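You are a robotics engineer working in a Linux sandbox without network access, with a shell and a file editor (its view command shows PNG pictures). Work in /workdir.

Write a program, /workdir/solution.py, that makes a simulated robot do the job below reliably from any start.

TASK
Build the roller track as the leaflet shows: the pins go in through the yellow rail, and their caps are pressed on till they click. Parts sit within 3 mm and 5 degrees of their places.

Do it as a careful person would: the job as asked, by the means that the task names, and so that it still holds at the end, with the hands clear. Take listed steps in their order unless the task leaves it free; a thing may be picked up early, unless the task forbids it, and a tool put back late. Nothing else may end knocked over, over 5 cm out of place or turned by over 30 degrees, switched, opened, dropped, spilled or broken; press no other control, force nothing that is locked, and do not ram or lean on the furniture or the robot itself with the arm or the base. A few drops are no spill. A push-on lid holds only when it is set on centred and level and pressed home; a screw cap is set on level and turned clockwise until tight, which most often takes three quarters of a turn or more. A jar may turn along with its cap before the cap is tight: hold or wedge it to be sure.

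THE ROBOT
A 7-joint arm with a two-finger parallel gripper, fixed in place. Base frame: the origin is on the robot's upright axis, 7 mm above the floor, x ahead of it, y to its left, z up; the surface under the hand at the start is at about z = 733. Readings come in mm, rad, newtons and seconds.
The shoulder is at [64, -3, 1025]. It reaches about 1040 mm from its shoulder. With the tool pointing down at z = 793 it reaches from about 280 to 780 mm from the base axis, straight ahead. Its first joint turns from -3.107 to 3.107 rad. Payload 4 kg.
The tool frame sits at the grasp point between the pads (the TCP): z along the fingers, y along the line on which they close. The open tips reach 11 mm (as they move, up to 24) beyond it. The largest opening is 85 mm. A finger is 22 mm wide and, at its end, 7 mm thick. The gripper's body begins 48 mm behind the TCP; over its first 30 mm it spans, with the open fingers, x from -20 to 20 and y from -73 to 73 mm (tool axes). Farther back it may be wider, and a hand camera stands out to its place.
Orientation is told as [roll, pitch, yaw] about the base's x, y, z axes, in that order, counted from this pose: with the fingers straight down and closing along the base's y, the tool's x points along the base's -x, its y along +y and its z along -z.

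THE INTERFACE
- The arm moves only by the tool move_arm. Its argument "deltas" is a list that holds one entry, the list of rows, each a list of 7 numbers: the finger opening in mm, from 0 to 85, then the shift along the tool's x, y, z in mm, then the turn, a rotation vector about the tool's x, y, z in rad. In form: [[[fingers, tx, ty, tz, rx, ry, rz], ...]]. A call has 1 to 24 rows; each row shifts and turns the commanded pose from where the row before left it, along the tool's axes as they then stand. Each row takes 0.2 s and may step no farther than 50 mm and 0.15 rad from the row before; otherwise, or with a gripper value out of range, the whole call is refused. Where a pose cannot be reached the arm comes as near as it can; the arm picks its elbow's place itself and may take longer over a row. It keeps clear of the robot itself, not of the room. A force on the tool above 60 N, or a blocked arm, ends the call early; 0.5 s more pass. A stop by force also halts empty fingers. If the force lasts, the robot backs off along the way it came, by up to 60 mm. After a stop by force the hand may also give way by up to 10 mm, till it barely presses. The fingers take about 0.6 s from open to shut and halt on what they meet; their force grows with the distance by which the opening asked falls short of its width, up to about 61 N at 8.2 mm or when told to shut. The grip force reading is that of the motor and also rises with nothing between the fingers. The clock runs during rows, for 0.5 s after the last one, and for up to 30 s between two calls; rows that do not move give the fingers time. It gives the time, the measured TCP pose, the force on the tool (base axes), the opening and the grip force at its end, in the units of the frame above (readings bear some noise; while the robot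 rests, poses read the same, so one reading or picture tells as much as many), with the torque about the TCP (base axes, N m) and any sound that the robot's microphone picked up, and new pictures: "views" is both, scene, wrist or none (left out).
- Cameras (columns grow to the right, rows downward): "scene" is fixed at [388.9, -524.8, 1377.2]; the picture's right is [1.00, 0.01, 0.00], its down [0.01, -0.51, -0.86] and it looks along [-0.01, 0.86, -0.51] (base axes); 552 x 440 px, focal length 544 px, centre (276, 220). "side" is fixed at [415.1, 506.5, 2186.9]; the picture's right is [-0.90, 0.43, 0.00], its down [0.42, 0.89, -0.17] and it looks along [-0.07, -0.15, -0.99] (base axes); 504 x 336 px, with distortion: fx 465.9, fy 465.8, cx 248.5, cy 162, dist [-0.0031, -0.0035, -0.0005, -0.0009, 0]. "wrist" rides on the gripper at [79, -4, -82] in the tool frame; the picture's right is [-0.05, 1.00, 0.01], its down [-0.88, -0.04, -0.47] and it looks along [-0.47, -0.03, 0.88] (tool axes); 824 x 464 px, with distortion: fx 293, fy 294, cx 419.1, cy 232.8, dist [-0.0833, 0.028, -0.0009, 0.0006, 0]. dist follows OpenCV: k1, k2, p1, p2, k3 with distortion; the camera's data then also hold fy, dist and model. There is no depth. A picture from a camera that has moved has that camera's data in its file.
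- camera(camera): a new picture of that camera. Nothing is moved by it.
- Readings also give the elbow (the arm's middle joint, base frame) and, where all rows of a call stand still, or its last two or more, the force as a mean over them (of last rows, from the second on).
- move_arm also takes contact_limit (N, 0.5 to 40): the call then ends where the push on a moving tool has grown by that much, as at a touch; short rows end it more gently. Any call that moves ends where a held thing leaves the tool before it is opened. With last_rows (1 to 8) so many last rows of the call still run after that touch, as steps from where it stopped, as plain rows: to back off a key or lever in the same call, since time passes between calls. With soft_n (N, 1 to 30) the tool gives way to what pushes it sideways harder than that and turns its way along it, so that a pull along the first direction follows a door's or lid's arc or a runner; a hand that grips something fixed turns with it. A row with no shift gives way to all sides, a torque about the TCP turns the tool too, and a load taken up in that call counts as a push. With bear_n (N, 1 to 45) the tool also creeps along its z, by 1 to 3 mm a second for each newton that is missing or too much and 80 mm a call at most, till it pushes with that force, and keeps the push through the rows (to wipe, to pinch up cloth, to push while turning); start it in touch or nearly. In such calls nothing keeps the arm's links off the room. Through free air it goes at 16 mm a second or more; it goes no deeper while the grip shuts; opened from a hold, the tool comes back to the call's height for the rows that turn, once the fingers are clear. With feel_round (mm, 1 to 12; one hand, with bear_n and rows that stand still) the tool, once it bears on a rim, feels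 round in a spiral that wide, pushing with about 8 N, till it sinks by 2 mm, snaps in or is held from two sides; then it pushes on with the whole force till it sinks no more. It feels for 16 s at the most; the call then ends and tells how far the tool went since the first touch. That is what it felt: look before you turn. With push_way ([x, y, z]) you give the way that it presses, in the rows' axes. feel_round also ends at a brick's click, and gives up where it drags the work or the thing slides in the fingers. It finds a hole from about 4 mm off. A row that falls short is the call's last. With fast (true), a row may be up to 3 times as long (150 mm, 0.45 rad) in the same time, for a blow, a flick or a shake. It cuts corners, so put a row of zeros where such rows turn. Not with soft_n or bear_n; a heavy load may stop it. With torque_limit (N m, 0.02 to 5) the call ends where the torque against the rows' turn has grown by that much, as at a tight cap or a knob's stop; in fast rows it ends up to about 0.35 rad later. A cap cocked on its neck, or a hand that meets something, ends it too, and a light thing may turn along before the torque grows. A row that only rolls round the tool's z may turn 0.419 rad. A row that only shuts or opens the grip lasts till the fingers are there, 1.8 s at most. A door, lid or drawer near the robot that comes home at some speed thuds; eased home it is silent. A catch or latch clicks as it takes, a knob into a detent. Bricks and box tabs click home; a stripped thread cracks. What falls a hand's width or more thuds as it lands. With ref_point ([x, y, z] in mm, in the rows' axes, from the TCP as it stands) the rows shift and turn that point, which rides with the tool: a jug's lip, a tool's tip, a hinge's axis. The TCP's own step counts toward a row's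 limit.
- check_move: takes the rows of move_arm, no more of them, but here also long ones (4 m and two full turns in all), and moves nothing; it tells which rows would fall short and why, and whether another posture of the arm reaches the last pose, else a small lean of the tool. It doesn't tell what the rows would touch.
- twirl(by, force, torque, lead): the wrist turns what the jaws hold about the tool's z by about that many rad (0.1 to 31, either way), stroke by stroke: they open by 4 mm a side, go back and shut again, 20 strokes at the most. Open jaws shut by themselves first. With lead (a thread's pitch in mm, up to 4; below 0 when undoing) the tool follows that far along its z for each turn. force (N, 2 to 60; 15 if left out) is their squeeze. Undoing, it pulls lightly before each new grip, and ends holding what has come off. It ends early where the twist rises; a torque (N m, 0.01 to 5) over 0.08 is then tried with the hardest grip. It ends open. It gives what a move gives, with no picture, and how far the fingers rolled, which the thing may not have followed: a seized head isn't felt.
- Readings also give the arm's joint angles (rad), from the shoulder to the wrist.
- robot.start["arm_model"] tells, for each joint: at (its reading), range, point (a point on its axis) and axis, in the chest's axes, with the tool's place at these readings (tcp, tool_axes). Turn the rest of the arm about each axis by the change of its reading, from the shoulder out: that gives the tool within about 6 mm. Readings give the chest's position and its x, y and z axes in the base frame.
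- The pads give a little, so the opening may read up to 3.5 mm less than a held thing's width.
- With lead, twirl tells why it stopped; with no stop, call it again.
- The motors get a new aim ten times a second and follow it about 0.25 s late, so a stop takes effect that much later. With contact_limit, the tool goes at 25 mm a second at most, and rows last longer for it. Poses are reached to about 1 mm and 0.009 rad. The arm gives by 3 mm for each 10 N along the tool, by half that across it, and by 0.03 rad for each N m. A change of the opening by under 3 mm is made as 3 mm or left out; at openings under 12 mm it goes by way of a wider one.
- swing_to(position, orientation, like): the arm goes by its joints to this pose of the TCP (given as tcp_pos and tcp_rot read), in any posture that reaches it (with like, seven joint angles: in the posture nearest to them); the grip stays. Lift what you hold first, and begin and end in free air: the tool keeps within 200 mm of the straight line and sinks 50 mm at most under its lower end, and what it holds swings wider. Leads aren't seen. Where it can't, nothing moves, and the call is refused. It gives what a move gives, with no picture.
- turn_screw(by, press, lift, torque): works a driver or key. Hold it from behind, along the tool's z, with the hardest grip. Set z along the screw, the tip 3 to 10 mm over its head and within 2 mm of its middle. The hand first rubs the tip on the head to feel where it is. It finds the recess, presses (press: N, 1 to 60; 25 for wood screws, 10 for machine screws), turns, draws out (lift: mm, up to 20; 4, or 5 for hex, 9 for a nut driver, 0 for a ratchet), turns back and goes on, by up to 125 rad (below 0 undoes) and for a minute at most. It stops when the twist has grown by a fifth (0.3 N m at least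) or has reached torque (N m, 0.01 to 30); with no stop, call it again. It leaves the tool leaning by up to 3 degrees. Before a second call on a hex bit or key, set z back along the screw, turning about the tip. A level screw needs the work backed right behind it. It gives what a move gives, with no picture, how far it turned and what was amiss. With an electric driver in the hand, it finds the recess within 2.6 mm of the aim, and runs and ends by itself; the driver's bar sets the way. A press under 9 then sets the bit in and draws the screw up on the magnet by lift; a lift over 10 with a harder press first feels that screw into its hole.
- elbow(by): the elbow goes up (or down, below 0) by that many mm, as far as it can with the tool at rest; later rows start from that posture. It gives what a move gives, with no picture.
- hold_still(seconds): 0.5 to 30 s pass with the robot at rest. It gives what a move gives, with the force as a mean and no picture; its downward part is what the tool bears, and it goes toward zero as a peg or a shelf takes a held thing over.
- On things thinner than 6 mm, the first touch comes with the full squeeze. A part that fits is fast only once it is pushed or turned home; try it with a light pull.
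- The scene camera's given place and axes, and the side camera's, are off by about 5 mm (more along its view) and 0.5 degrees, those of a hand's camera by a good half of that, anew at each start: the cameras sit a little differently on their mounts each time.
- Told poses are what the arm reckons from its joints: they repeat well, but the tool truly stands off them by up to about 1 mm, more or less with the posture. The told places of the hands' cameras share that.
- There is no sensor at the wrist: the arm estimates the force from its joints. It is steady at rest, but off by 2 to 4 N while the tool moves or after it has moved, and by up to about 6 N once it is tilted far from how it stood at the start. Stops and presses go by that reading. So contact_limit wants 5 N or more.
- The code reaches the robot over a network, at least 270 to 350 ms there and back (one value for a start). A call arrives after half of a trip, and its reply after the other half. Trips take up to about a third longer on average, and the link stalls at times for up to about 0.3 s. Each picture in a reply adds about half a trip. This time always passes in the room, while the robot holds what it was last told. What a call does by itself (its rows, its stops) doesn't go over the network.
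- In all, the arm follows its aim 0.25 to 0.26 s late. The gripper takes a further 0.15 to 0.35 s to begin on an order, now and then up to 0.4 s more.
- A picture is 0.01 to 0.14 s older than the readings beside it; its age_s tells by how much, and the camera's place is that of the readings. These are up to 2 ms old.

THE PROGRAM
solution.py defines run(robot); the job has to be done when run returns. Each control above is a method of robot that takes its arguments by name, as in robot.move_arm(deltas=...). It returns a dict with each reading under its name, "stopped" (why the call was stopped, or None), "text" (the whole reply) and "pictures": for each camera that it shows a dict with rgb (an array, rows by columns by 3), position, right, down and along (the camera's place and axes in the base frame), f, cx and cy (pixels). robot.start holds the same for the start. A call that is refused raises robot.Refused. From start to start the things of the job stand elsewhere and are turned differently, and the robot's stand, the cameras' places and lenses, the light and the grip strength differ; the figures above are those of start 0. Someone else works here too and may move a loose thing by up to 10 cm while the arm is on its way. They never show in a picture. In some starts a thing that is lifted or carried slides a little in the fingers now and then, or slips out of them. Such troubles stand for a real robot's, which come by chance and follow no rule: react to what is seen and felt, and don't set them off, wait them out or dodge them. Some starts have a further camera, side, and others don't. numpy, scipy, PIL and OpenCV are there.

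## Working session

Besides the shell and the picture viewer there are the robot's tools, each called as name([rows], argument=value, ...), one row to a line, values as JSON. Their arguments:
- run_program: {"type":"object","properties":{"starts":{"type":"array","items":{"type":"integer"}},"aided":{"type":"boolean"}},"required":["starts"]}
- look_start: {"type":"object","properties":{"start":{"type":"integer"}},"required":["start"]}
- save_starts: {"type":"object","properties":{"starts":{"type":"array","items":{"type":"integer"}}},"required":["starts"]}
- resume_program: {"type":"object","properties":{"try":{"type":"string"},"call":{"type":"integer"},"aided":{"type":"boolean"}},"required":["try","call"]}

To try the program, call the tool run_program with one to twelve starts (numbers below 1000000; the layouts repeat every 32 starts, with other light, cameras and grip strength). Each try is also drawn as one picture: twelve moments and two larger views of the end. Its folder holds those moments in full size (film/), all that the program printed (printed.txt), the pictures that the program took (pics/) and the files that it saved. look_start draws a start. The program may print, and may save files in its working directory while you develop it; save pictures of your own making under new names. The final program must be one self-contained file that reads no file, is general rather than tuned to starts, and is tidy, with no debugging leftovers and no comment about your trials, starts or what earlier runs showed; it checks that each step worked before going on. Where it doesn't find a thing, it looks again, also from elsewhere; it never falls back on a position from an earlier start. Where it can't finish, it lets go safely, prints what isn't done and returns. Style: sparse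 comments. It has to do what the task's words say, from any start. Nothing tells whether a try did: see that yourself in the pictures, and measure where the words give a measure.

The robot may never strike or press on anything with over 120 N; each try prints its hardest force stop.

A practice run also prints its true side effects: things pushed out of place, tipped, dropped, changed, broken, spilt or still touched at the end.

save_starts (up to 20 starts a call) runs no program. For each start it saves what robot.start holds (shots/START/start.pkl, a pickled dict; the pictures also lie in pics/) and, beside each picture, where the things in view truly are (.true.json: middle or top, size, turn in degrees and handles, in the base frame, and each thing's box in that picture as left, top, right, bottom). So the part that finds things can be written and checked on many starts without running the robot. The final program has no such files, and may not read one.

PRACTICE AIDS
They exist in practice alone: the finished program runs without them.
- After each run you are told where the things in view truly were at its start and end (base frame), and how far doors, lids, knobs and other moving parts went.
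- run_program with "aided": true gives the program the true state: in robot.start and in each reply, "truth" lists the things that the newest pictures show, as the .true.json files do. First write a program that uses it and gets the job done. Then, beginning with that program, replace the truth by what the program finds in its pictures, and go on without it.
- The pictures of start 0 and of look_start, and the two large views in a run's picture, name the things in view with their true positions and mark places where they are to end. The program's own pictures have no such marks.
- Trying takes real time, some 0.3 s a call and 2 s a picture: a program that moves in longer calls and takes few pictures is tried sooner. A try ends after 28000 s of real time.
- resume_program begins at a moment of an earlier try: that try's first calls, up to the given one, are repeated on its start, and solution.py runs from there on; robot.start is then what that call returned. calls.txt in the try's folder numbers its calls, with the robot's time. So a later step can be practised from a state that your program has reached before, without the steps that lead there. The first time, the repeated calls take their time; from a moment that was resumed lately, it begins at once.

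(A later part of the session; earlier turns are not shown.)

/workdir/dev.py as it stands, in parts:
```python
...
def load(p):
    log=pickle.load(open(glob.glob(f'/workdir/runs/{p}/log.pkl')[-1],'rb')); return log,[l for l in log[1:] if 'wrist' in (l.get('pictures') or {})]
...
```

```bash
cd /workdir && cat src/a_base.py src/b_frame.py src/c_tall.py; cat build.py logger.py holds.py dev.py rs.sh
```

```text
"""Builds the roller track: rollers into the cradles, pins through the yellow rail, caps on."""
import re
from itertools import combinations

import cv2
import numpy as np
from scipy import ndimage
from scipy.spatial.transform import Rotation

UP = np.array([0.0, 0.0, 1.0])
FINGERS_DOWN = np.diag([-1.0, 1.0, -1.0])
TOLD_TABLE = 733.0
rad = np.radians


# ---------------------------------------------------------------- geometry

def unit(v):
    v = np.asarray(v, float)
    return v / np.maximum(np.linalg.norm(v, axis=-1, keepdims=True), 1e-9)


def turn(rotvec):
    return cv2.Rodrigues(np.asarray(rotvec, float))[0]


def level(yaw):
    return np.array([np.cos(yaw), np.sin(yaw), 0.0])


def sloping(yaw, slope):
    return level(yaw) * np.cos(slope) + UP * np.sin(slope)


def heading(v):
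    return np.arctan2(v[1], v[0])


def angle_between(a, b):
    return np.arccos(np.clip(unit(a) @ unit(b), -1, 1))


def axes_of(rpy):
    return Rotation.from_euler("xyz", rpy).as_matrix() @ FINGERS_DOWN


def rpy_of(axes):
    return Rotation.from_matrix(axes @ FINGERS_DOWN).as_euler("xyz")


def tip_reach(opening):
    """How far the finger tips stand beyond the TCP; they swing on 57 mm links."""
    return 24.2 - 57 + np.sqrt(57 ** 2 - (opening / 2 - 5.5) ** 2)


def gripper_solids(opening):
    """Corner points of convex pieces that cover the gripper, in the tool frame."""
    tip, half = tip_reach(opening), opening / 2
    pieces = [
        [(11, half, tip), (11, half + 7.5, tip), (11, half, tip - 39), (11, half + 7.5, tip - 39)],
        [(8, half + 6, tip - 3), (8, half + 13, tip - 3), (8, half + 6, tip - 40), (8, half + 16, tip - 40)],
        [(14, half + 1, tip - 38), (20, half + 13, tip - 38), (20, half + 1, tip - 46),
         (20, 5, -76), (20, 20, -76)],
        [(14, half + 10, tip - 42), (14, half + 32, tip - 42), (14, 54 + 0.5 * half, -60), (14, 20, -70)],
        [(24, 0, -54), (24, 24, -54), (38, 0, -68), (38, 38, -68)],
    ]
    return [np.array([(sx * x, sy * y, z) for x, y, z in piece for sx in (-1, 1)], float)
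            for piece in pieces for sy in (-1, 1)]


# ---------------------------------------------------------------- pictures

class View:
    """A picture with its camera. `mount` corrects the told place and axes of the hand camera."""

    def __init__(self, reply, camera="wrist", mount=np.zeros(6)):
        pic = reply["pictures"][camera]
        self.rgb = cv2.GaussianBlur(np.asarray(pic["rgb"], np.float32), (0, 0), 0.6)
        self.focal = np.array([pic["f"], pic.get("fy", pic["f"])], float)
        self.centre = np.array([pic["cx"], pic["cy"]], float) - 0.5
        self.dist = np.array(pic.get("dist", np.zeros(5)), float)
        u, _, vt = np.linalg.svd(np.array([pic["right"], pic["down"], pic["along"]], float).T)
        self.told = np.array(pic["position"], float), u @ vt
        self.tcp, self.tool = np.array(reply["tcp_pos"], float), axes_of(reply["tcp_rot"])
        self.remount(mount)
        self.free = np.ones(self.rgb.shape[:2], np.uint8)
        if camera == "wrist":
            for solid in gripper_solids(reply["gripper_width"]):
                self.hide(solid @ self.tool.T + self.tcp, 1 if mount.any() else 9)

    def remount(self, mount):
        self.eye = self.told[0] + self.told[1] @ mount[:3]
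        self.axes = self.told[1] @ turn(mount[3:])

    def as_if_mounted(self, points, mount):
        """Points that look from here as the given ones would with another mount."""
        seen = ((points - self.told[0]) @ self.told[1] - mount[:3]) @ turn(mount[3:])
        return seen @ self.axes.T + self.eye

    def hide(self, points, margin=2):
        hull = cv2.convexHull(self.project(points).round().astype(np.int32))
        cv2.fillConvexPoly(self.free, hull, 0)
        cv2.polylines(self.free, [hull], True, 0, 2 * margin - 1)

    def project(self, points):
        q = (np.asarray(points, float) - self.eye) @ self.axes
        depth = np.maximum(q[..., 2], 0.3 * np.hypot(q[..., 0], q[..., 1]) + 1e-6)
        x, y = q[..., 0] / depth, q[..., 1] / depth
        k1, k2, p1, p2, k3 = self.dist
        r2 = np.minimum(x * x + y * y, 4.0)
        k = 1 + r2 * (k1 + r2 * (k2 + r2 * k3))
        return np.stack([x * k + 2 * p1 * x * y + p2 * (r2 + 2 * x * x),
                         y * k + p1 * (r2 + 2 * y * y) + 2 * p2 * x * y], -1) * self.focal + self.centre

    def rays(self, uv):
        matrix = np.array([[self.focal[0], 0, self.centre[0]], [0, self.focal[1], self.centre[1]], [0, 0, 1]])
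        flat = cv2.undistortPoints(np.asarray(uv, float).reshape(-1, 1, 2), matrix, self.dist).reshape(-1, 2)
        return unit(np.c_[flat, np.ones(len(flat))] @ self.axes.T)

    def sees(self, uv, border=3):
        h, w = self.free.shape
        x, y = uv[..., 0].round().astype(int), uv[..., 1].round().astype(int)
        inside = (x >= border) & (x < w - border) & (y >= border) & (y < h - border)
        return inside & (self.free[y.clip(0, h - 1), x.clip(0, w - 1)] > 0)

    def colour(self, uv):
        grid = np.asarray(uv, np.float32).reshape(len(uv), -1, 2)
        out = cv2.remap(self.rgb, grid, None, cv2.INTER_CUBIC, borderMode=cv2.BORDER_REPLICATE)
        return np.maximum(out, 0).reshape(*np.shape(uv)[:-1], 3)

    def plan(self, height, middle, half, cell):
        """The picture as a map of a level plane: colours, where it is seen, and the cells' places."""
        ticks = np.arange(-half, half + cell / 2, cell)
        x, y = np.meshgrid(middle[0] + ticks, middle[1] + ticks)
        places = np.dstack([x, y, np.full_like(x, height)])
        uv = self.project(places)
        return self.colour(uv), self.sees(uv), places


class Outline:
    """A model's visible edge points at x: how they move with x, and the colours across each of them."""

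    def __init__(self, model, views, x, units, reach):
        self.reach, self.offsets = reach, np.arange(-reach, reach + 0.1, 0.5)
        across = np.arange(-reach - 0.5, reach + 0.6, 0.5)[:, None]
        nudges = 1e-3 * np.diag(units)[units > 0]
        moves, strips = [np.zeros((0, len(nudges)))], [np.zeros((0, len(across), 3), np.float32)]
        for view in views:
            points, tangents, shown = model(x, view, True)
            uv = view.project(points)
            shown = shown & view.sees(uv)
            if shown.any():
                uv = uv[shown]
                normal = unit(view.project(points[shown] + 0.2 * tangents[shown]) - uv)[:, ::-1] * [1, -1]
                nudged = [model(x + nudge, view, False)[shown] for nudge in nudges]
                moves.append(((view.project(nudged) - uv) * normal).sum(2).T / 1e-3)
                strips.append(view.colour(uv[:, None] + normal[:, None] * across))
        self.moves, self.strips = np.vstack(moves), np.vstack(strips)

    @staticmethod
    def change(strips):
        return np.linalg.norm(strips[:, 2:] - strips[:, :-2], axis=2)

    def contrast(self):
        return self.change(self.strips) / (0.6 * np.sqrt(self.strips.mean((1, 2)) + 15))[:, None]

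    def search(self, strayed):
        """The step, out of many scattered ones, that puts most points on edges of brightness and of hue."""
        hue = np.log(self.strips + 15)
        slopes = self.contrast(), self.change(hue - hue.mean(2, keepdims=True)) / 0.04
        evidence = sum(share * (slope == ndimage.maximum_filter1d(slope, 7)) * slope ** 2 / (1 + slope ** 2)
                       for share, slope in zip((0.4, 0.6), slopes))
        random, rows, size = np.random.default_rng(0), np.arange(len(evidence)), (1200, len(strayed))
        best = np.zeros((1, len(strayed)))
        for spread, blur, keep in ((1, 4, 60), (0.35, 3, 30), (0.18, 2, 15), (0.08, 2, 1)):
            steps = np.vstack([best, np.resize(best, size) + spread * random.normal(size=size)])
            smooth = np.pad(2.5 * blur * ndimage.gaussian_filter1d(evidence, blur), ((0, 0), (1, 1)))
            columns = np.clip(2 * (steps @ self.moves.T + self.reach) + 1.5, 0, smooth.shape[1] - 1).astype(int)
            merit = smooth[rows, columns].mean(1) - 0.003 * ((steps + strayed) ** 2).sum(1)
            best = steps[np.argsort(-merit)[:keep]]
        return best[0], merit.max()

    def refine(self, strayed, shade=None):
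        """The step toward the nearest edges, and the share of the points that then lie on one."""
        slope = self.contrast() if shade is None else self.change(shade(self.strips)[..., None])
        before, here, after, offsets = slope[:, :-2], slope[:, 1:-1], slope[:, 2:], self.offsets[1:-1]
        merit = np.sqrt(here) * ((here >= before) & (here > after)) * np.exp(-0.8 * (offsets / self.reach) ** 2)
        best = np.arange(len(slope)), merit.argmax(1)
        a, b, c = before[best], here[best], after[best]
        offset = offsets[best[1]] + np.clip(0.25 * (c - a) / np.maximum(2 * b - a - c, 1e-6), -0.5, 0.5)
        trust = (merit[best] > 0) * b ** 2 / (1 + b ** 2)
        step = np.zeros(len(strayed))
        for width in np.linspace(0.7, 0.2, 5) * self.reach:
            weight = trust / (1 + ((self.moves @ step - offset) / width) ** 2) ** 2 / (0.4 * self.reach) ** 2
            weighted = self.moves.T * weight
            step = np.linalg.solve(weighted @ self.moves + np.eye(len(step)), weighted @ offset - strayed)
        return step, np.mean(trust * (np.abs(self.moves @ step - offset) < 0.8))


def fit_edges(model, views, start, slack, searches=0, shade=None):
    """Moves a model's parameters, each by about its slack, till it lies on the edges in the views.

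    It gets near by scattered searches or by the edges of shade(rgb). Also returns the share of edges found.
    """
    x, slack, support = np.array(start, float), np.array(slack, float), 0.0
    stages = [(40, Outline.search, ())] * searches
    if shade is not None:
        stages += [(reach, Outline.refine, (shade,)) for reach in (16, 14, 12, 9, 7, 5, 4)]
    stages += [(reach, Outline.refine, ()) for reach in (3, 2.5, 2, 2)]
    free = slack > 0
    for reach, method, extra in stages:
        outline = Outline(model, views, x, slack, reach)
        if len(outline.moves) < 15:
            return x, 0.0
        step, support = method(outline, (x - start)[free] / slack[free], *extra)
        x[free] += step * slack[free]
    return x, support


def tint(rgb, hues, least_saturation):
    """0 to 1: how well colours lie within a range of hues (degrees) and are saturated."""
    hsv = cv2.cvtColor(np.ascontiguousarray(rgb, np.float32), cv2.COLOR_RGB2HSV)
    off = np.abs((hsv[..., 0] - np.mean(hues) + 180) % 360 - 180) - np.ptp(hues) / 2
    saturation = hsv[..., 1] * hsv[..., 2] / (hsv[..., 2] + 6)
    return np.clip(0.5 - off / 6, 0, 1) * np.clip(0.5 + (saturation - least_saturation) / 0.16, 0, 1)


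def bars(yaw, cell, pieces):
    """A kernel of rectangles (along, across, length, width, weight), each averaging what it covers."""
    half = int(max(np.hypot(abs(u) + a / 2, abs(v) + b / 2) for u, v, a, b, _ in pieces) / cell) + 1
    x, y = np.meshgrid(*[np.arange(-half, half + 1) * cell] * 2)
    along, across = x * np.cos(yaw) + y * np.sin(yaw), y * np.cos(yaw) - x * np.sin(yaw)
    kernel = np.zeros(x.shape, np.float32)
    for u, v, length, width, weight in pieces:
        cover = (np.clip(0.5 + (length / 2 - np.abs(along - u)) / cell, 0, 1)
                 * np.clip(0.5 + (width / 2 - np.abs(across - v)) / cell, 0, 1))
        kernel += weight * cover / cover.sum()
    return kernel


def sweep(image, yaw, cell, pieces):
    return cv2.filter2D(image.astype(np.float32), -1, bars(yaw, cell, pieces), borderType=cv2.BORDER_CONSTANT)


# ---------------------------------------------------------------- the frame

class Frame:
    """Middle of the holes, heading and size. `along` follows the rails, `across` runs yellow to blue."""
    PITCH, HALF_LENGTH, HALF_WIDTH, RAIL, TOP, BORE, HEIGHT = 56, 115, 46, 5, 12, 7.5, 46

    def __init__(self, x):
        self.x = np.array(x[:5], float)
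        self.middle, self.yaw, self.scale = self.x[:3], x[3], x[4]
        self.along, self.across = level(self.yaw), level(self.yaw + np.pi / 2)
        self.axes = np.array([self.along, self.across, UP])
        self.table = x[2] - self.HEIGHT * self.scale

    def seat(self, index, across=0.0):
        return self.middle + self.scale * ((index - 1.5) * self.PITCH * self.along + across * self.across)

    def local(self, points):
        return (points - self.middle) @ self.axes.T / self.scale

    def world(self, points):
        return self.middle + self.scale * np.asarray(points, float) @ self.axes

    def hides(self, points, eye):
        """Which points lie behind a rail, or in the core of a seat."""
        points, eye = self.local(points), self.local(eye)
        u, v, z = np.abs(points.T)
        hidden = (u < self.HALF_LENGTH) & (v < self.HALF_WIDTH) & (np.hypot(u % self.PITCH - self.PITCH / 2, z) < 10)
        for v in np.outer([-1, 1], [self.HALF_WIDTH, self.HALF_WIDTH - self.RAIL]).ravel():
            share = (v - points[:, 1:2]) / (eye[1] - points[:, 1:2] + 1e-9)
            u, _, z = (points + share * (eye - points)).T
            hidden |= (np.abs(share[:, 0] - 0.5) < 0.5) & (np.abs(u) < self.HALF_LENGTH) & (z < self.TOP + 1)
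        return hidden

    def distance(self, points):
        """To the block that the finished track fills."""
        u, v, z = self.local(points).T
        return self.scale * np.max([abs(u) - self.HALF_LENGTH, abs(v) - self.HALF_WIDTH, z - 17], axis=0)

    def rail_distance(self, points):
        u, v, z = self.local(points).T
        outside = abs(v) - self.HALF_WIDTH
        return self.scale * np.max([abs(u) - self.HALF_LENGTH, outside, -outside - self.RAIL, z - self.TOP], axis=0)


def frame_outline():
    """Points on the rails' edges with their two faces' normals, and on the rims of the holes."""
    x, y, z = np.eye(3)
    lines, rims = [], []
    for side in (-1, 1):
        middle = side * (Frame.HALF_WIDTH - Frame.RAIL / 2)
        for face in (-1, 1):
            v = middle + face * Frame.RAIL / 2
            lines += [((u, v, Frame.TOP), z, face * y) for u in np.linspace(-113, 113, 40)]
            lines += [((end * Frame.HALF_LENGTH, v, h), end * x, face * y)
                      for end in (-1, 1) for h in np.linspace(10, -26, 12)]
        lines += [((end * Frame.HALF_LENGTH, middle + v, Frame.TOP), z, end * x) for end in (-1, 1) for v in (-1, 1)]
        for u in (np.arange(4) - 1.5) * Frame.PITCH:
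            for a in np.linspace(0, 2 * np.pi, 16, endpoint=False):
                rims += [((u + r * np.cos(a), middle + v, r * np.sin(a)), (-np.sin(a), 0, np.cos(a)), (u, middle, 0))
                         for v, r in HOLE_RINGS]
    return np.array(lines).transpose(1, 0, 2), np.array(rims).transpose(1, 0, 2)


HOLE_RINGS = [(-2.5, Frame.BORE + 1), (-1.5, Frame.BORE), (1.5, Frame.BORE), (2.5, Frame.BORE + 1)]
FRAME_LINES, FRAME_RIMS = frame_outline()


def frame_model(empty=range(4)):
    """Edge model of the frame with the holes of its empty seats; x[5:], if given, is the camera's mount."""
    (corners, face_a, face_b), (rims, round_rims, middles) = FRAME_LINES, FRAME_RIMS
    outline = np.vstack([corners, rims])

    def model(x, view, full):
        frame = Frame(x)
        points = frame.world(outline)
        if len(x) > 5:
            points = view.as_if_mounted(points, x[5:])
        if not full:
            return points
        eye = frame.local(view.eye)
        shown = (((eye - corners) * face_a).sum(1) > 0) != (((eye - corners) * face_b).sum(1) > 0)
        rays = unit(rims - eye)
        clear = (np.abs(rays[:, 1]) > 0.42) & np.isin(np.round(middles[:, 0] / Frame.PITCH + 1.5), list(empty))
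        for v, r in HOLE_RINGS:
            through = rims - middles + rays * ((middles - rims)[:, 1:2] + v) / (rays[:, 1:2] + 1e-9)
            clear &= np.hypot(through[:, 0], through[:, 2]) < r + 0.01
        return points, np.vstack([np.cross(face_a, face_b), round_rims]) @ frame.axes, np.r_[shown, clear]

    return model


def rail_colours(rgb):
    return np.stack([tint(rgb, (27, 72), 0.52), tint(rgb, (196, 255), 0.38)], -1)


def rail_shade(rgb):
    return 10 * rail_colours(rgb).max(-1)


def spot_frames(view, middle=(0, 0), half=900):
    """Guesses for a yellow and a blue wall side by side, best first."""
    cell, scale = 4.0, 0.96
    walls = np.ones(2)
    for height in (51, 41):
        rgb, seen, places = view.plan(TOLD_TABLE + height, middle, half, cell)
        walls = np.minimum(walls, cv2.dilate(rail_colours(rgb) * seen[..., None], np.ones((3, 3))))
    best, best_yaw = np.zeros(seen.shape), np.zeros(seen.shape)
    for yaw in rad(np.arange(0, 360, 5)):
        scores = [sweep(walls[..., k], yaw, cell, [(0, v, 225, 5, 1), (135, v, 25, 8, -0.3), (-135, v, 25, 8, -0.3),
                                                   (0, -v, 225, 5, -0.5), (0, 3 * v, 225, 5, -0.5)])
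                  for k, v in enumerate((-42, 42))]
        score = np.sqrt(np.maximum(scores[0], 0) * np.maximum(scores[1], 0))
        best_yaw[score > best] = yaw
        best = np.maximum(best, score)
    smooth = cv2.GaussianBlur(best, (0, 0), 1.5)
    peaks = np.argwhere((smooth == ndimage.maximum_filter(smooth, 41)) & (best > 0.4))
    return [Frame(np.r_[places[i, j, :2], TOLD_TABLE + Frame.HEIGHT * scale, best_yaw[i, j], scale])
            for i, j in sorted(peaks, key=lambda peak: -best[tuple(peak)])[:2]]


# ---------------------------------------------------------------- the leaflet

def triangulate(views):
    """Places of the marks that two of the views have in common."""
    sift = cv2.SIFT_create(900)
    marks = [sift.detectAndCompute(view.rgb.mean(2).astype(np.uint8), view.free) for view in views]
    marks = [(view, view.rays([k.pt for k in keys]), codes) for view, (keys, codes) in zip(views, marks) if len(keys) > 1]
    points = [np.zeros((0, 3))]
    for (a, rays_a, codes_a), (b, rays_b, codes_b) in combinations(marks, 2):
        pairs = [(m.queryIdx, m.trainIdx) for m, n in cv2.BFMatcher().knnMatch(codes_a, codes_b, 2)
                 if m.distance < 0.85 * n.distance]
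        if pairs:
            p, q, base = rays_a[np.array(pairs)[:, 0]], rays_b[np.array(pairs)[:, 1]], b.eye - a.eye
            normal = np.cross(p, q)
            spread = (normal ** 2).sum(1) + 1e-9
            depth = (np.cross(base, q) * normal).sum(1) / spread
            points.append((a.eye + p * depth[:, None])[(spread > 0.03) & (depth > 60) & (np.abs(unit(normal) @ base) < 1.5)])
    return np.vstack(points)


class Leaflet:
    """The leaning sheet and the room behind it, found as a plane of print that rises over the table."""

    def __init__(self, views, frame):
        points = triangulate(views)
        points = points[(points[:, 2] > frame.table + 15) & (np.linalg.norm(points - frame.middle, axis=1) < 650)]
        tall = points[points[:, 2] > frame.table + 65]
        self.found, self.normals, self.limits = False, np.array([UP]), np.array([frame.table - 100])
        if len(tall) < 20:
            return
        a, b, c = tall[np.random.default_rng(0).integers(len(tall), size=(3, 400))]
        normals = unit(np.cross(b - a, c - a))
        votes = (np.abs(tall @ normals.T - (normals * a).sum(1)) < 3).sum(0) * (np.hypot(*normals[:, :2].T) > 0.5)
        if votes.max() < 15:
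            return
        sheet = points[np.abs((points - a[votes.argmax()]) @ normals[votes.argmax()]) < 3]
        front = np.linalg.eigh(np.cov(sheet.T))[1][:, 0]
        front *= np.sign((frame.middle - sheet.mean(0)) @ front)
        side = unit(np.cross(UP, front))
        left, right = np.percentile(sheet @ side, [0.3, 99.7])
        self.found, self.normals = True, np.array([front, side, -side, UP])
        self.limits = np.array([np.mean(sheet @ front), right + 30, 30 - left, frame.table + 300])

    def distance(self, points):
        return (points @ self.normals.T - self.limits).max(-1)

    def hides(self, point, eye):
        return self.distance(np.linspace(point, eye, 30)).min() < 4
import glob,sys
src=''.join(open(f).read() for f in sorted(glob.glob('/workdir/src/*.py')))
for f in sys.argv[1:]: src+='\n\n'+open(f).read()
open('/workdir/solution.py','w').write(src); compile(src,'s','exec')
import pickle, traceback, time as _time
np.set_printoptions(suppress=True,precision=2,linewidth=200)
KN={'mean force','time','tcp_pos','tcp_rot','contact_force','torque','gripper_width','gripper_force','stopped','text','pictures','joint angles','elbow','chest position','chest axes','truth',"joints allow a turn about the tool's z of",'stops so far','_call','_tag'}
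class Logged:
    def __init__(s,r): s.r=r; s.log=[r.start]; s.start=r.start; s.Refused=r.Refused
    def __getattr__(s,n):
        def f(**k):
            L=getattr(s.r,n)(**k)
            L['_call']=(n,k); L['_tag']='>'.join(fr.name for fr in traceback.extract_stack()[:-1] if fr.filename.endswith('solution.py') and fr.name not in('run','follow','<module>','build','take_step','fit_one','fit_held','g'))
            s.log.append(L)
            x={a:b for a,b in L.items() if a not in KN and (a,b)!=('heard','snap') and not a.startswith('stopped')}
            if x or L.get('stopped'): note('  !!',L['_tag'],str(L.get('stopped'))[:60],str(x)[:200] if x else '')
            return L
        return f
def _truth(part):
    for l in LOG[::-1][:6]:
        T=[np.array(t['centre']) for t in l.get('truth') or [] if t['name'].endswith(part.kind.name)]
        if T:
            e=min((part.middle-c for c in T),key=np.linalg.norm)
            if np.linalg.norm(e)<25: return ' err'+_f(turn(-part.yaw*UP)@e)
    return ''
def _f(a):
    if isinstance(a,Part): return '<%.0f,%.0f,%.1f y%.0f s%.0f @%.2f%s>'%(*a.middle,np.degrees(a.yaw)%360,np.degrees(a.slope),a.support,_truth(a))
    if isinstance(a,(float,np.floating)): return '%.2f'%a
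    if isinstance(a,np.ndarray): return '['+' '.join(('%.2f' if abs(x)<1 else '%.1f')%x for x in a.ravel())+']'
    if isinstance(a,(list,tuple)): return '('+' '.join(map(_f,a))+')'
    return str(a)
def note(*a):
    open('notes.txt','a').write('#%d '%(len(LOG)-1)+' '.join(map(_f,a))+'\n')
_run=run
def run(robot):
    global LOG
    r=Logged(robot); LOG=r.log
    try: _run(r)
    finally:
        print('calls',len(r.log),'pics',sum(len(l.get('pictures') or {}) for l in r.log),'time',r.log[-1].get('time'),'cpu',round(_time.process_time()))
        pickle.dump(r.log,open('log.pkl','wb'))
# holds.py RUN: replay and record every check_hold input
import sys,pickle,numpy as np
for run in sys.argv[1:]:
    log=pickle.load(open(f'/workdir/runs/{run}/log.pkl','rb'))
    src=open(f'/workdir/runs/{run}/solution.py').read().split('import pickle, traceback')[0]
    G={'note':lambda *a:None,'print':lambda *a:None}; exec(compile(src,'sol','exec'),G)
    class Fake:
        class Refused(Exception): pass
        start=log[0]; n=0
        def __getattr__(s,name):
            def f(**k):
                s.n+=1; assert log[s.n]['_call'][0]==name,(s.n,name)
                return log[s.n]
            return f
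    r=Fake(); out=[]; old=G['Job'].check_hold
    def new(self,*a,**k):
        self.arm.look(); h=self.held()
        out.append((run,r.n,h.kind.name,np.r_[h.middle,h.yaw,h.slope,h.scale],self.frame.x,self.arm.mount,log[r.n]))
        return old(self,*a,**k)
    G['Job'].check_hold=new
    try: G['run'](r)
    except Exception as e: print(run,repr(e))
    pickle.dump(out,open(f'/workdir/runs/{run}/holds.pkl','wb')); print(run,len(out))
import glob, pickle, json, os, sys, time
import numpy as np, cv2
np.set_printoptions(suppress=True,precision=2,linewidth=200)
for _f in sorted(glob.glob('/workdir/src/*.py')): exec(compile(open(_f).read(),_f,'exec'))
from mont import mont
def bgr(v): return np.clip(v.rgb[...,::-1],0,255).astype(np.uint8).copy()
def draw(v,items,k=2,crop=None,mask=False):
    im=bgr(v)
    if mask:
        im=(255*(im/255.)**.6).astype(np.uint8)
    im=cv2.resize(im,None,fx=k,fy=k,interpolation=cv2.INTER_CUBIC)
    if mask:
        cs,_=cv2.findContours(cv2.resize(1-v.free,None,fx=k,fy=k,interpolation=cv2.INTER_NEAREST),cv2.RETR_LIST,cv2.CHAIN_APPROX_NONE); cv2.drawContours(im,cs,-1,(255,0,255),1)
    for model,x in items:
        P,T,ok=model(x,v,True); uv=v.project(P); ok=ok&v.sees(uv)
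        for q in uv[ok]: cv2.circle(im,tuple((((q+.5)*k-.5)*16).round().astype(int)),14,(0,255,0),-1,cv2.LINE_AA,4)
    if crop is not None:
        c,h,w=crop; c=np.array(c)*k
        im=cv2.getRectSubPix(im,(int(2*w*k),int(2*h*k)),(float(round(c[0]))-.5,float(round(c[1]))-.5))
    return im
def load(p):
    log=pickle.load(open(glob.glob(f'/workdir/runs/{p}/log.pkl')[-1],'rb')); return log,[l for l in log[1:] if 'wrist' in (l.get('pictures') or {})]
def truth(log):
    T={}
    for l in log:
        for t in l.get('truth',[]): T[t['name'],tuple(t['centre'])]=t
    return list(T.values())
NAMES={'roller':'roller','pin':'axle pin','cap':'axle cap'}
def dataset():
    cal=pickle.load(open('/workdir/cal.pkl','rb'))
    for p,x in cal.items():
        log,R=load(p); yield p,log,[View(r,mount=x[5:]) for r in R],Frame(x)
def calib(p):
    log,_=load(p)
    f=f'/workdir/runs/{p}/cal.npy'
    if not os.path.exists(f):
        V=[View(l) for l in log[1:] if 'find_frame' in l['_tag'] and 'wrist' in (l.get('pictures') or {})][-7:]
        fr=spot_frames(V[0],V[0].tcp,300)[0]
        x=np.r_[fit_edges(frame_model(),V[:1],fr.x,(10,10,15,.08,0),shade=rail_shade)[0],np.zeros(6)]
        for _ in range(2): x,s=fit_edges(frame_model(),V,x,(5,5,8,.03,.04,3,3,3,.006,.006,.006),shade=rail_shade)
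        np.save(f,x)
    x=np.load(f); return log,Frame(x),x[5:]
import re
KINDS={'roller':ROLLER,'pin':PIN,'cap':CAP}
def looks(p):
    log,fr,m=calib(p)
    for line in open(f'/workdir/runs/{p}/notes.txt'):
        g=re.match(r'#(\d+) seen (\w+) \[([^\]]*)\]',line)
        if g:
            i=int(g[1]); R=[l for l in log[1:i+1] if 'wrist' in (l.get('pictures') or {})][-3:]
            T={tuple(t['centre']):t for r in R for t in r.get('truth',[]) if t['name']==NAMES[g[2]]}
            yield i,KINDS[g[2]],np.array(g[3].split(),float),[View(r,mount=m) for r in R],fr,list(T.values())

def drawp(v,parts,**k): return draw(v,[(p.kind.model,p) for p in parts],**k)
for d in runs/$1_*; do echo $d $(grep -c SETBACK $d/notes.txt) rounds: $(awk '/ round /{n++} /SNAP/{printf "%d ", n; n=0}' $d/notes.txt); done
```

```bash
cd /workdir && cp -r src src_v5 && ls runs | tail -70 | tr '\n' ' '; du -sh runs; df -h . | tail -1; grep -n "pick cap" runs/034_start132/notes.txt; python3 - <<'E'
import pickle
log=pickle.load(open('/workdir/runs/034_start132/log.pkl','rb'))
for i in (571,580):
    print([t for t in log[i].get('truth',[]) if 'cap' in t['name']])
E
```

```text
018_start33 018_start35 018_start44 018_start73 018_start82 018_start88 020_start106 020_start33 021_start15 021_start25 021_start33 021_start4 021_start44 021_start73 022_start4 023_start4 024_start44 025_start11 025_start14 025_start15 025_start26 025_start27 025_start30 025_start4 025_start44 026_start14 026_start26 027_start130 027_start131 027_start146 027_start147 027_start148 027_start149 027_start152 027_start157 028_start135 028_start136 028_start137 028_start138 028_start139 028_start140 028_start141 028_start143 028_start150 028_start155 028_start156 028_start158 029_start136 030_start136 031_start136 032_start128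 032_start129 032_start133 032_start134 032_start136 032_start144 032_start145 032_start151 033_start136 034_start129 034_start132 034_start133 034_start134 034_start136 034_start143 034_start153 034_start159 12G	runs
/dev/vda        252G   14G   68G  17% /
165:#465 pick cap <409,351,779.7 y145 s0 @0.70 err[0.39 0.07 -1.3]> 0.80
200:#571 pick cap <625,166,767.2 y27 s0 @0.75 err[-0.44 0.81 -1.8]> 0.75
217:#635 pick cap <666,187,767.2 y30 s0 @0.69 err[-0.48 0.95 -1.8]> 0.71
237:#670 pick cap <394,428,753.9 y181 s89 @0.81 err[-0.23 0.14 -1.1]> 0.83
254:#706 pick cap <679,276,756.6 y330 s0 @0.70 err[-0.51 0.14 -0.37]> 0.68
268:#744 pick cap <438,389,778.9 y56 s-46 @0.76 err[0.31 0.48 -0.14]> 0.64
283:#777 pick cap <448,405,769.8 y54 s50 @0.69 err[-0.34 0.86 -0.24]> 0.70
289:#795 pick cap <448,408,766.7 y1 s89 @0.64 err[-0.81 0.53 -0.30]> 0.58
295:#809 pick cap <455,410,766.2 y7 s87 @0.71 err[-0.72 0.56 -0.85]> 0.53
301:#824 pick cap <459,410,766.3 y180 s90 @0.64 err[0.02 -0.93 -0.66]> 0.61
307:#841 pick cap <464,412,766.4 y357 s88 @0.66 err[-0.76 0.53 -0.56]> 0.58
313:#855 pick cap <463,409,766.4 y1 s90 @0.71 err[-0.62 0.36 -0.57]> 0.68
319:#872 pick cap <468,405,766.6 y360 s88 @0.66 err[-0.69 0.26 -0.40]> 0.56
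325:#889 pick cap <474,404,766.0 y6 s87 @0.63 err[-0.21 0.89 -0.97]> 0.60
331:#905 pick cap <481,407,766.2 y1 s89 @0.65 err[-0.41 0.58 -0.82]> 0.69
337:#919 pick cap <485,412,766.2 y1 s88 @0.61 err[-1.3 0.81 -0.81]> 0.68
[{'name': 'axle cap', 'centre': [408.0, 280.0, 762.0], 'size': [21.0, 21.0, 15.0], 'yaw': 152.0, 'tilt': 90, 'foot_top_z': [748.0, 776.0]}, {'name': 'axle cap', 'centre': [626.0, 165.0, 769.0], 'size': [21.0, 21.0, 15.0], 'yaw': -63.0, 'tilt': 90, 'foot_top_z': [754.0, 784.0]}, {'name': 'axle cap', 'centre': [436.0, 390.0, 779.0], 'size': [21.0, 21.0, 15.0], 'yaw': 134.0, 'tilt': 43, 'foot_top_z': [765.0, 794.0]}, {'name': 'axle cap', 'centre': [394.0, 428.0, 755.0], 'size': [21.0, 21.0, 15.0], 'yaw': 22.0, 'tilt': 180, 'foot_top_z': [747.0, 762.0]}, {'name': 'cap board', 'centre': [419.0, 372.0, 761.0], 'size': [42.0, 178.0, 28.0], 'yaw': -35.0, 'tilt': 0, 'foot_top_z': [747.0, 775.0]}]
[{'name': 'axle cap', 'centre': [408.0, 280.0, 762.0], 'size': [21.0, 21.0, 15.0], 'yaw': 152.0, 'tilt': 90, 'foot_top_z': [748.0, 776.0]}, {'name': 'axle cap', 'centre': [499.0, 399.0, 815.0], 'size': [21.0, 21.0, 15.0], 'yaw': -132.0, 'tilt': 91, 'foot_top_z': [800.0, 830.0]}, {'name': 'axle cap', 'centre': [436.0, 390.0, 779.0], 'size': [21.0, 21.0, 15.0], 'yaw': 134.0, 'tilt': 43, 'foot_top_z': [765.0, 794.0]}, {'name': 'axle cap', 'centre': [394.0, 428.0, 755.0], 'size': [21.0, 21.0, 15.0], 'yaw': 22.0, 'tilt': 180, 'foot_top_z': [747.0, 762.0]}, {'name': 'cap board', 'centre': [419.0, 372.0, 761.0], 'size': [42.0, 178.0, 28.0], 'yaw': -35.0, 'tilt': 0, 'foot_top_z': [747.0, 775.0]}]
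```

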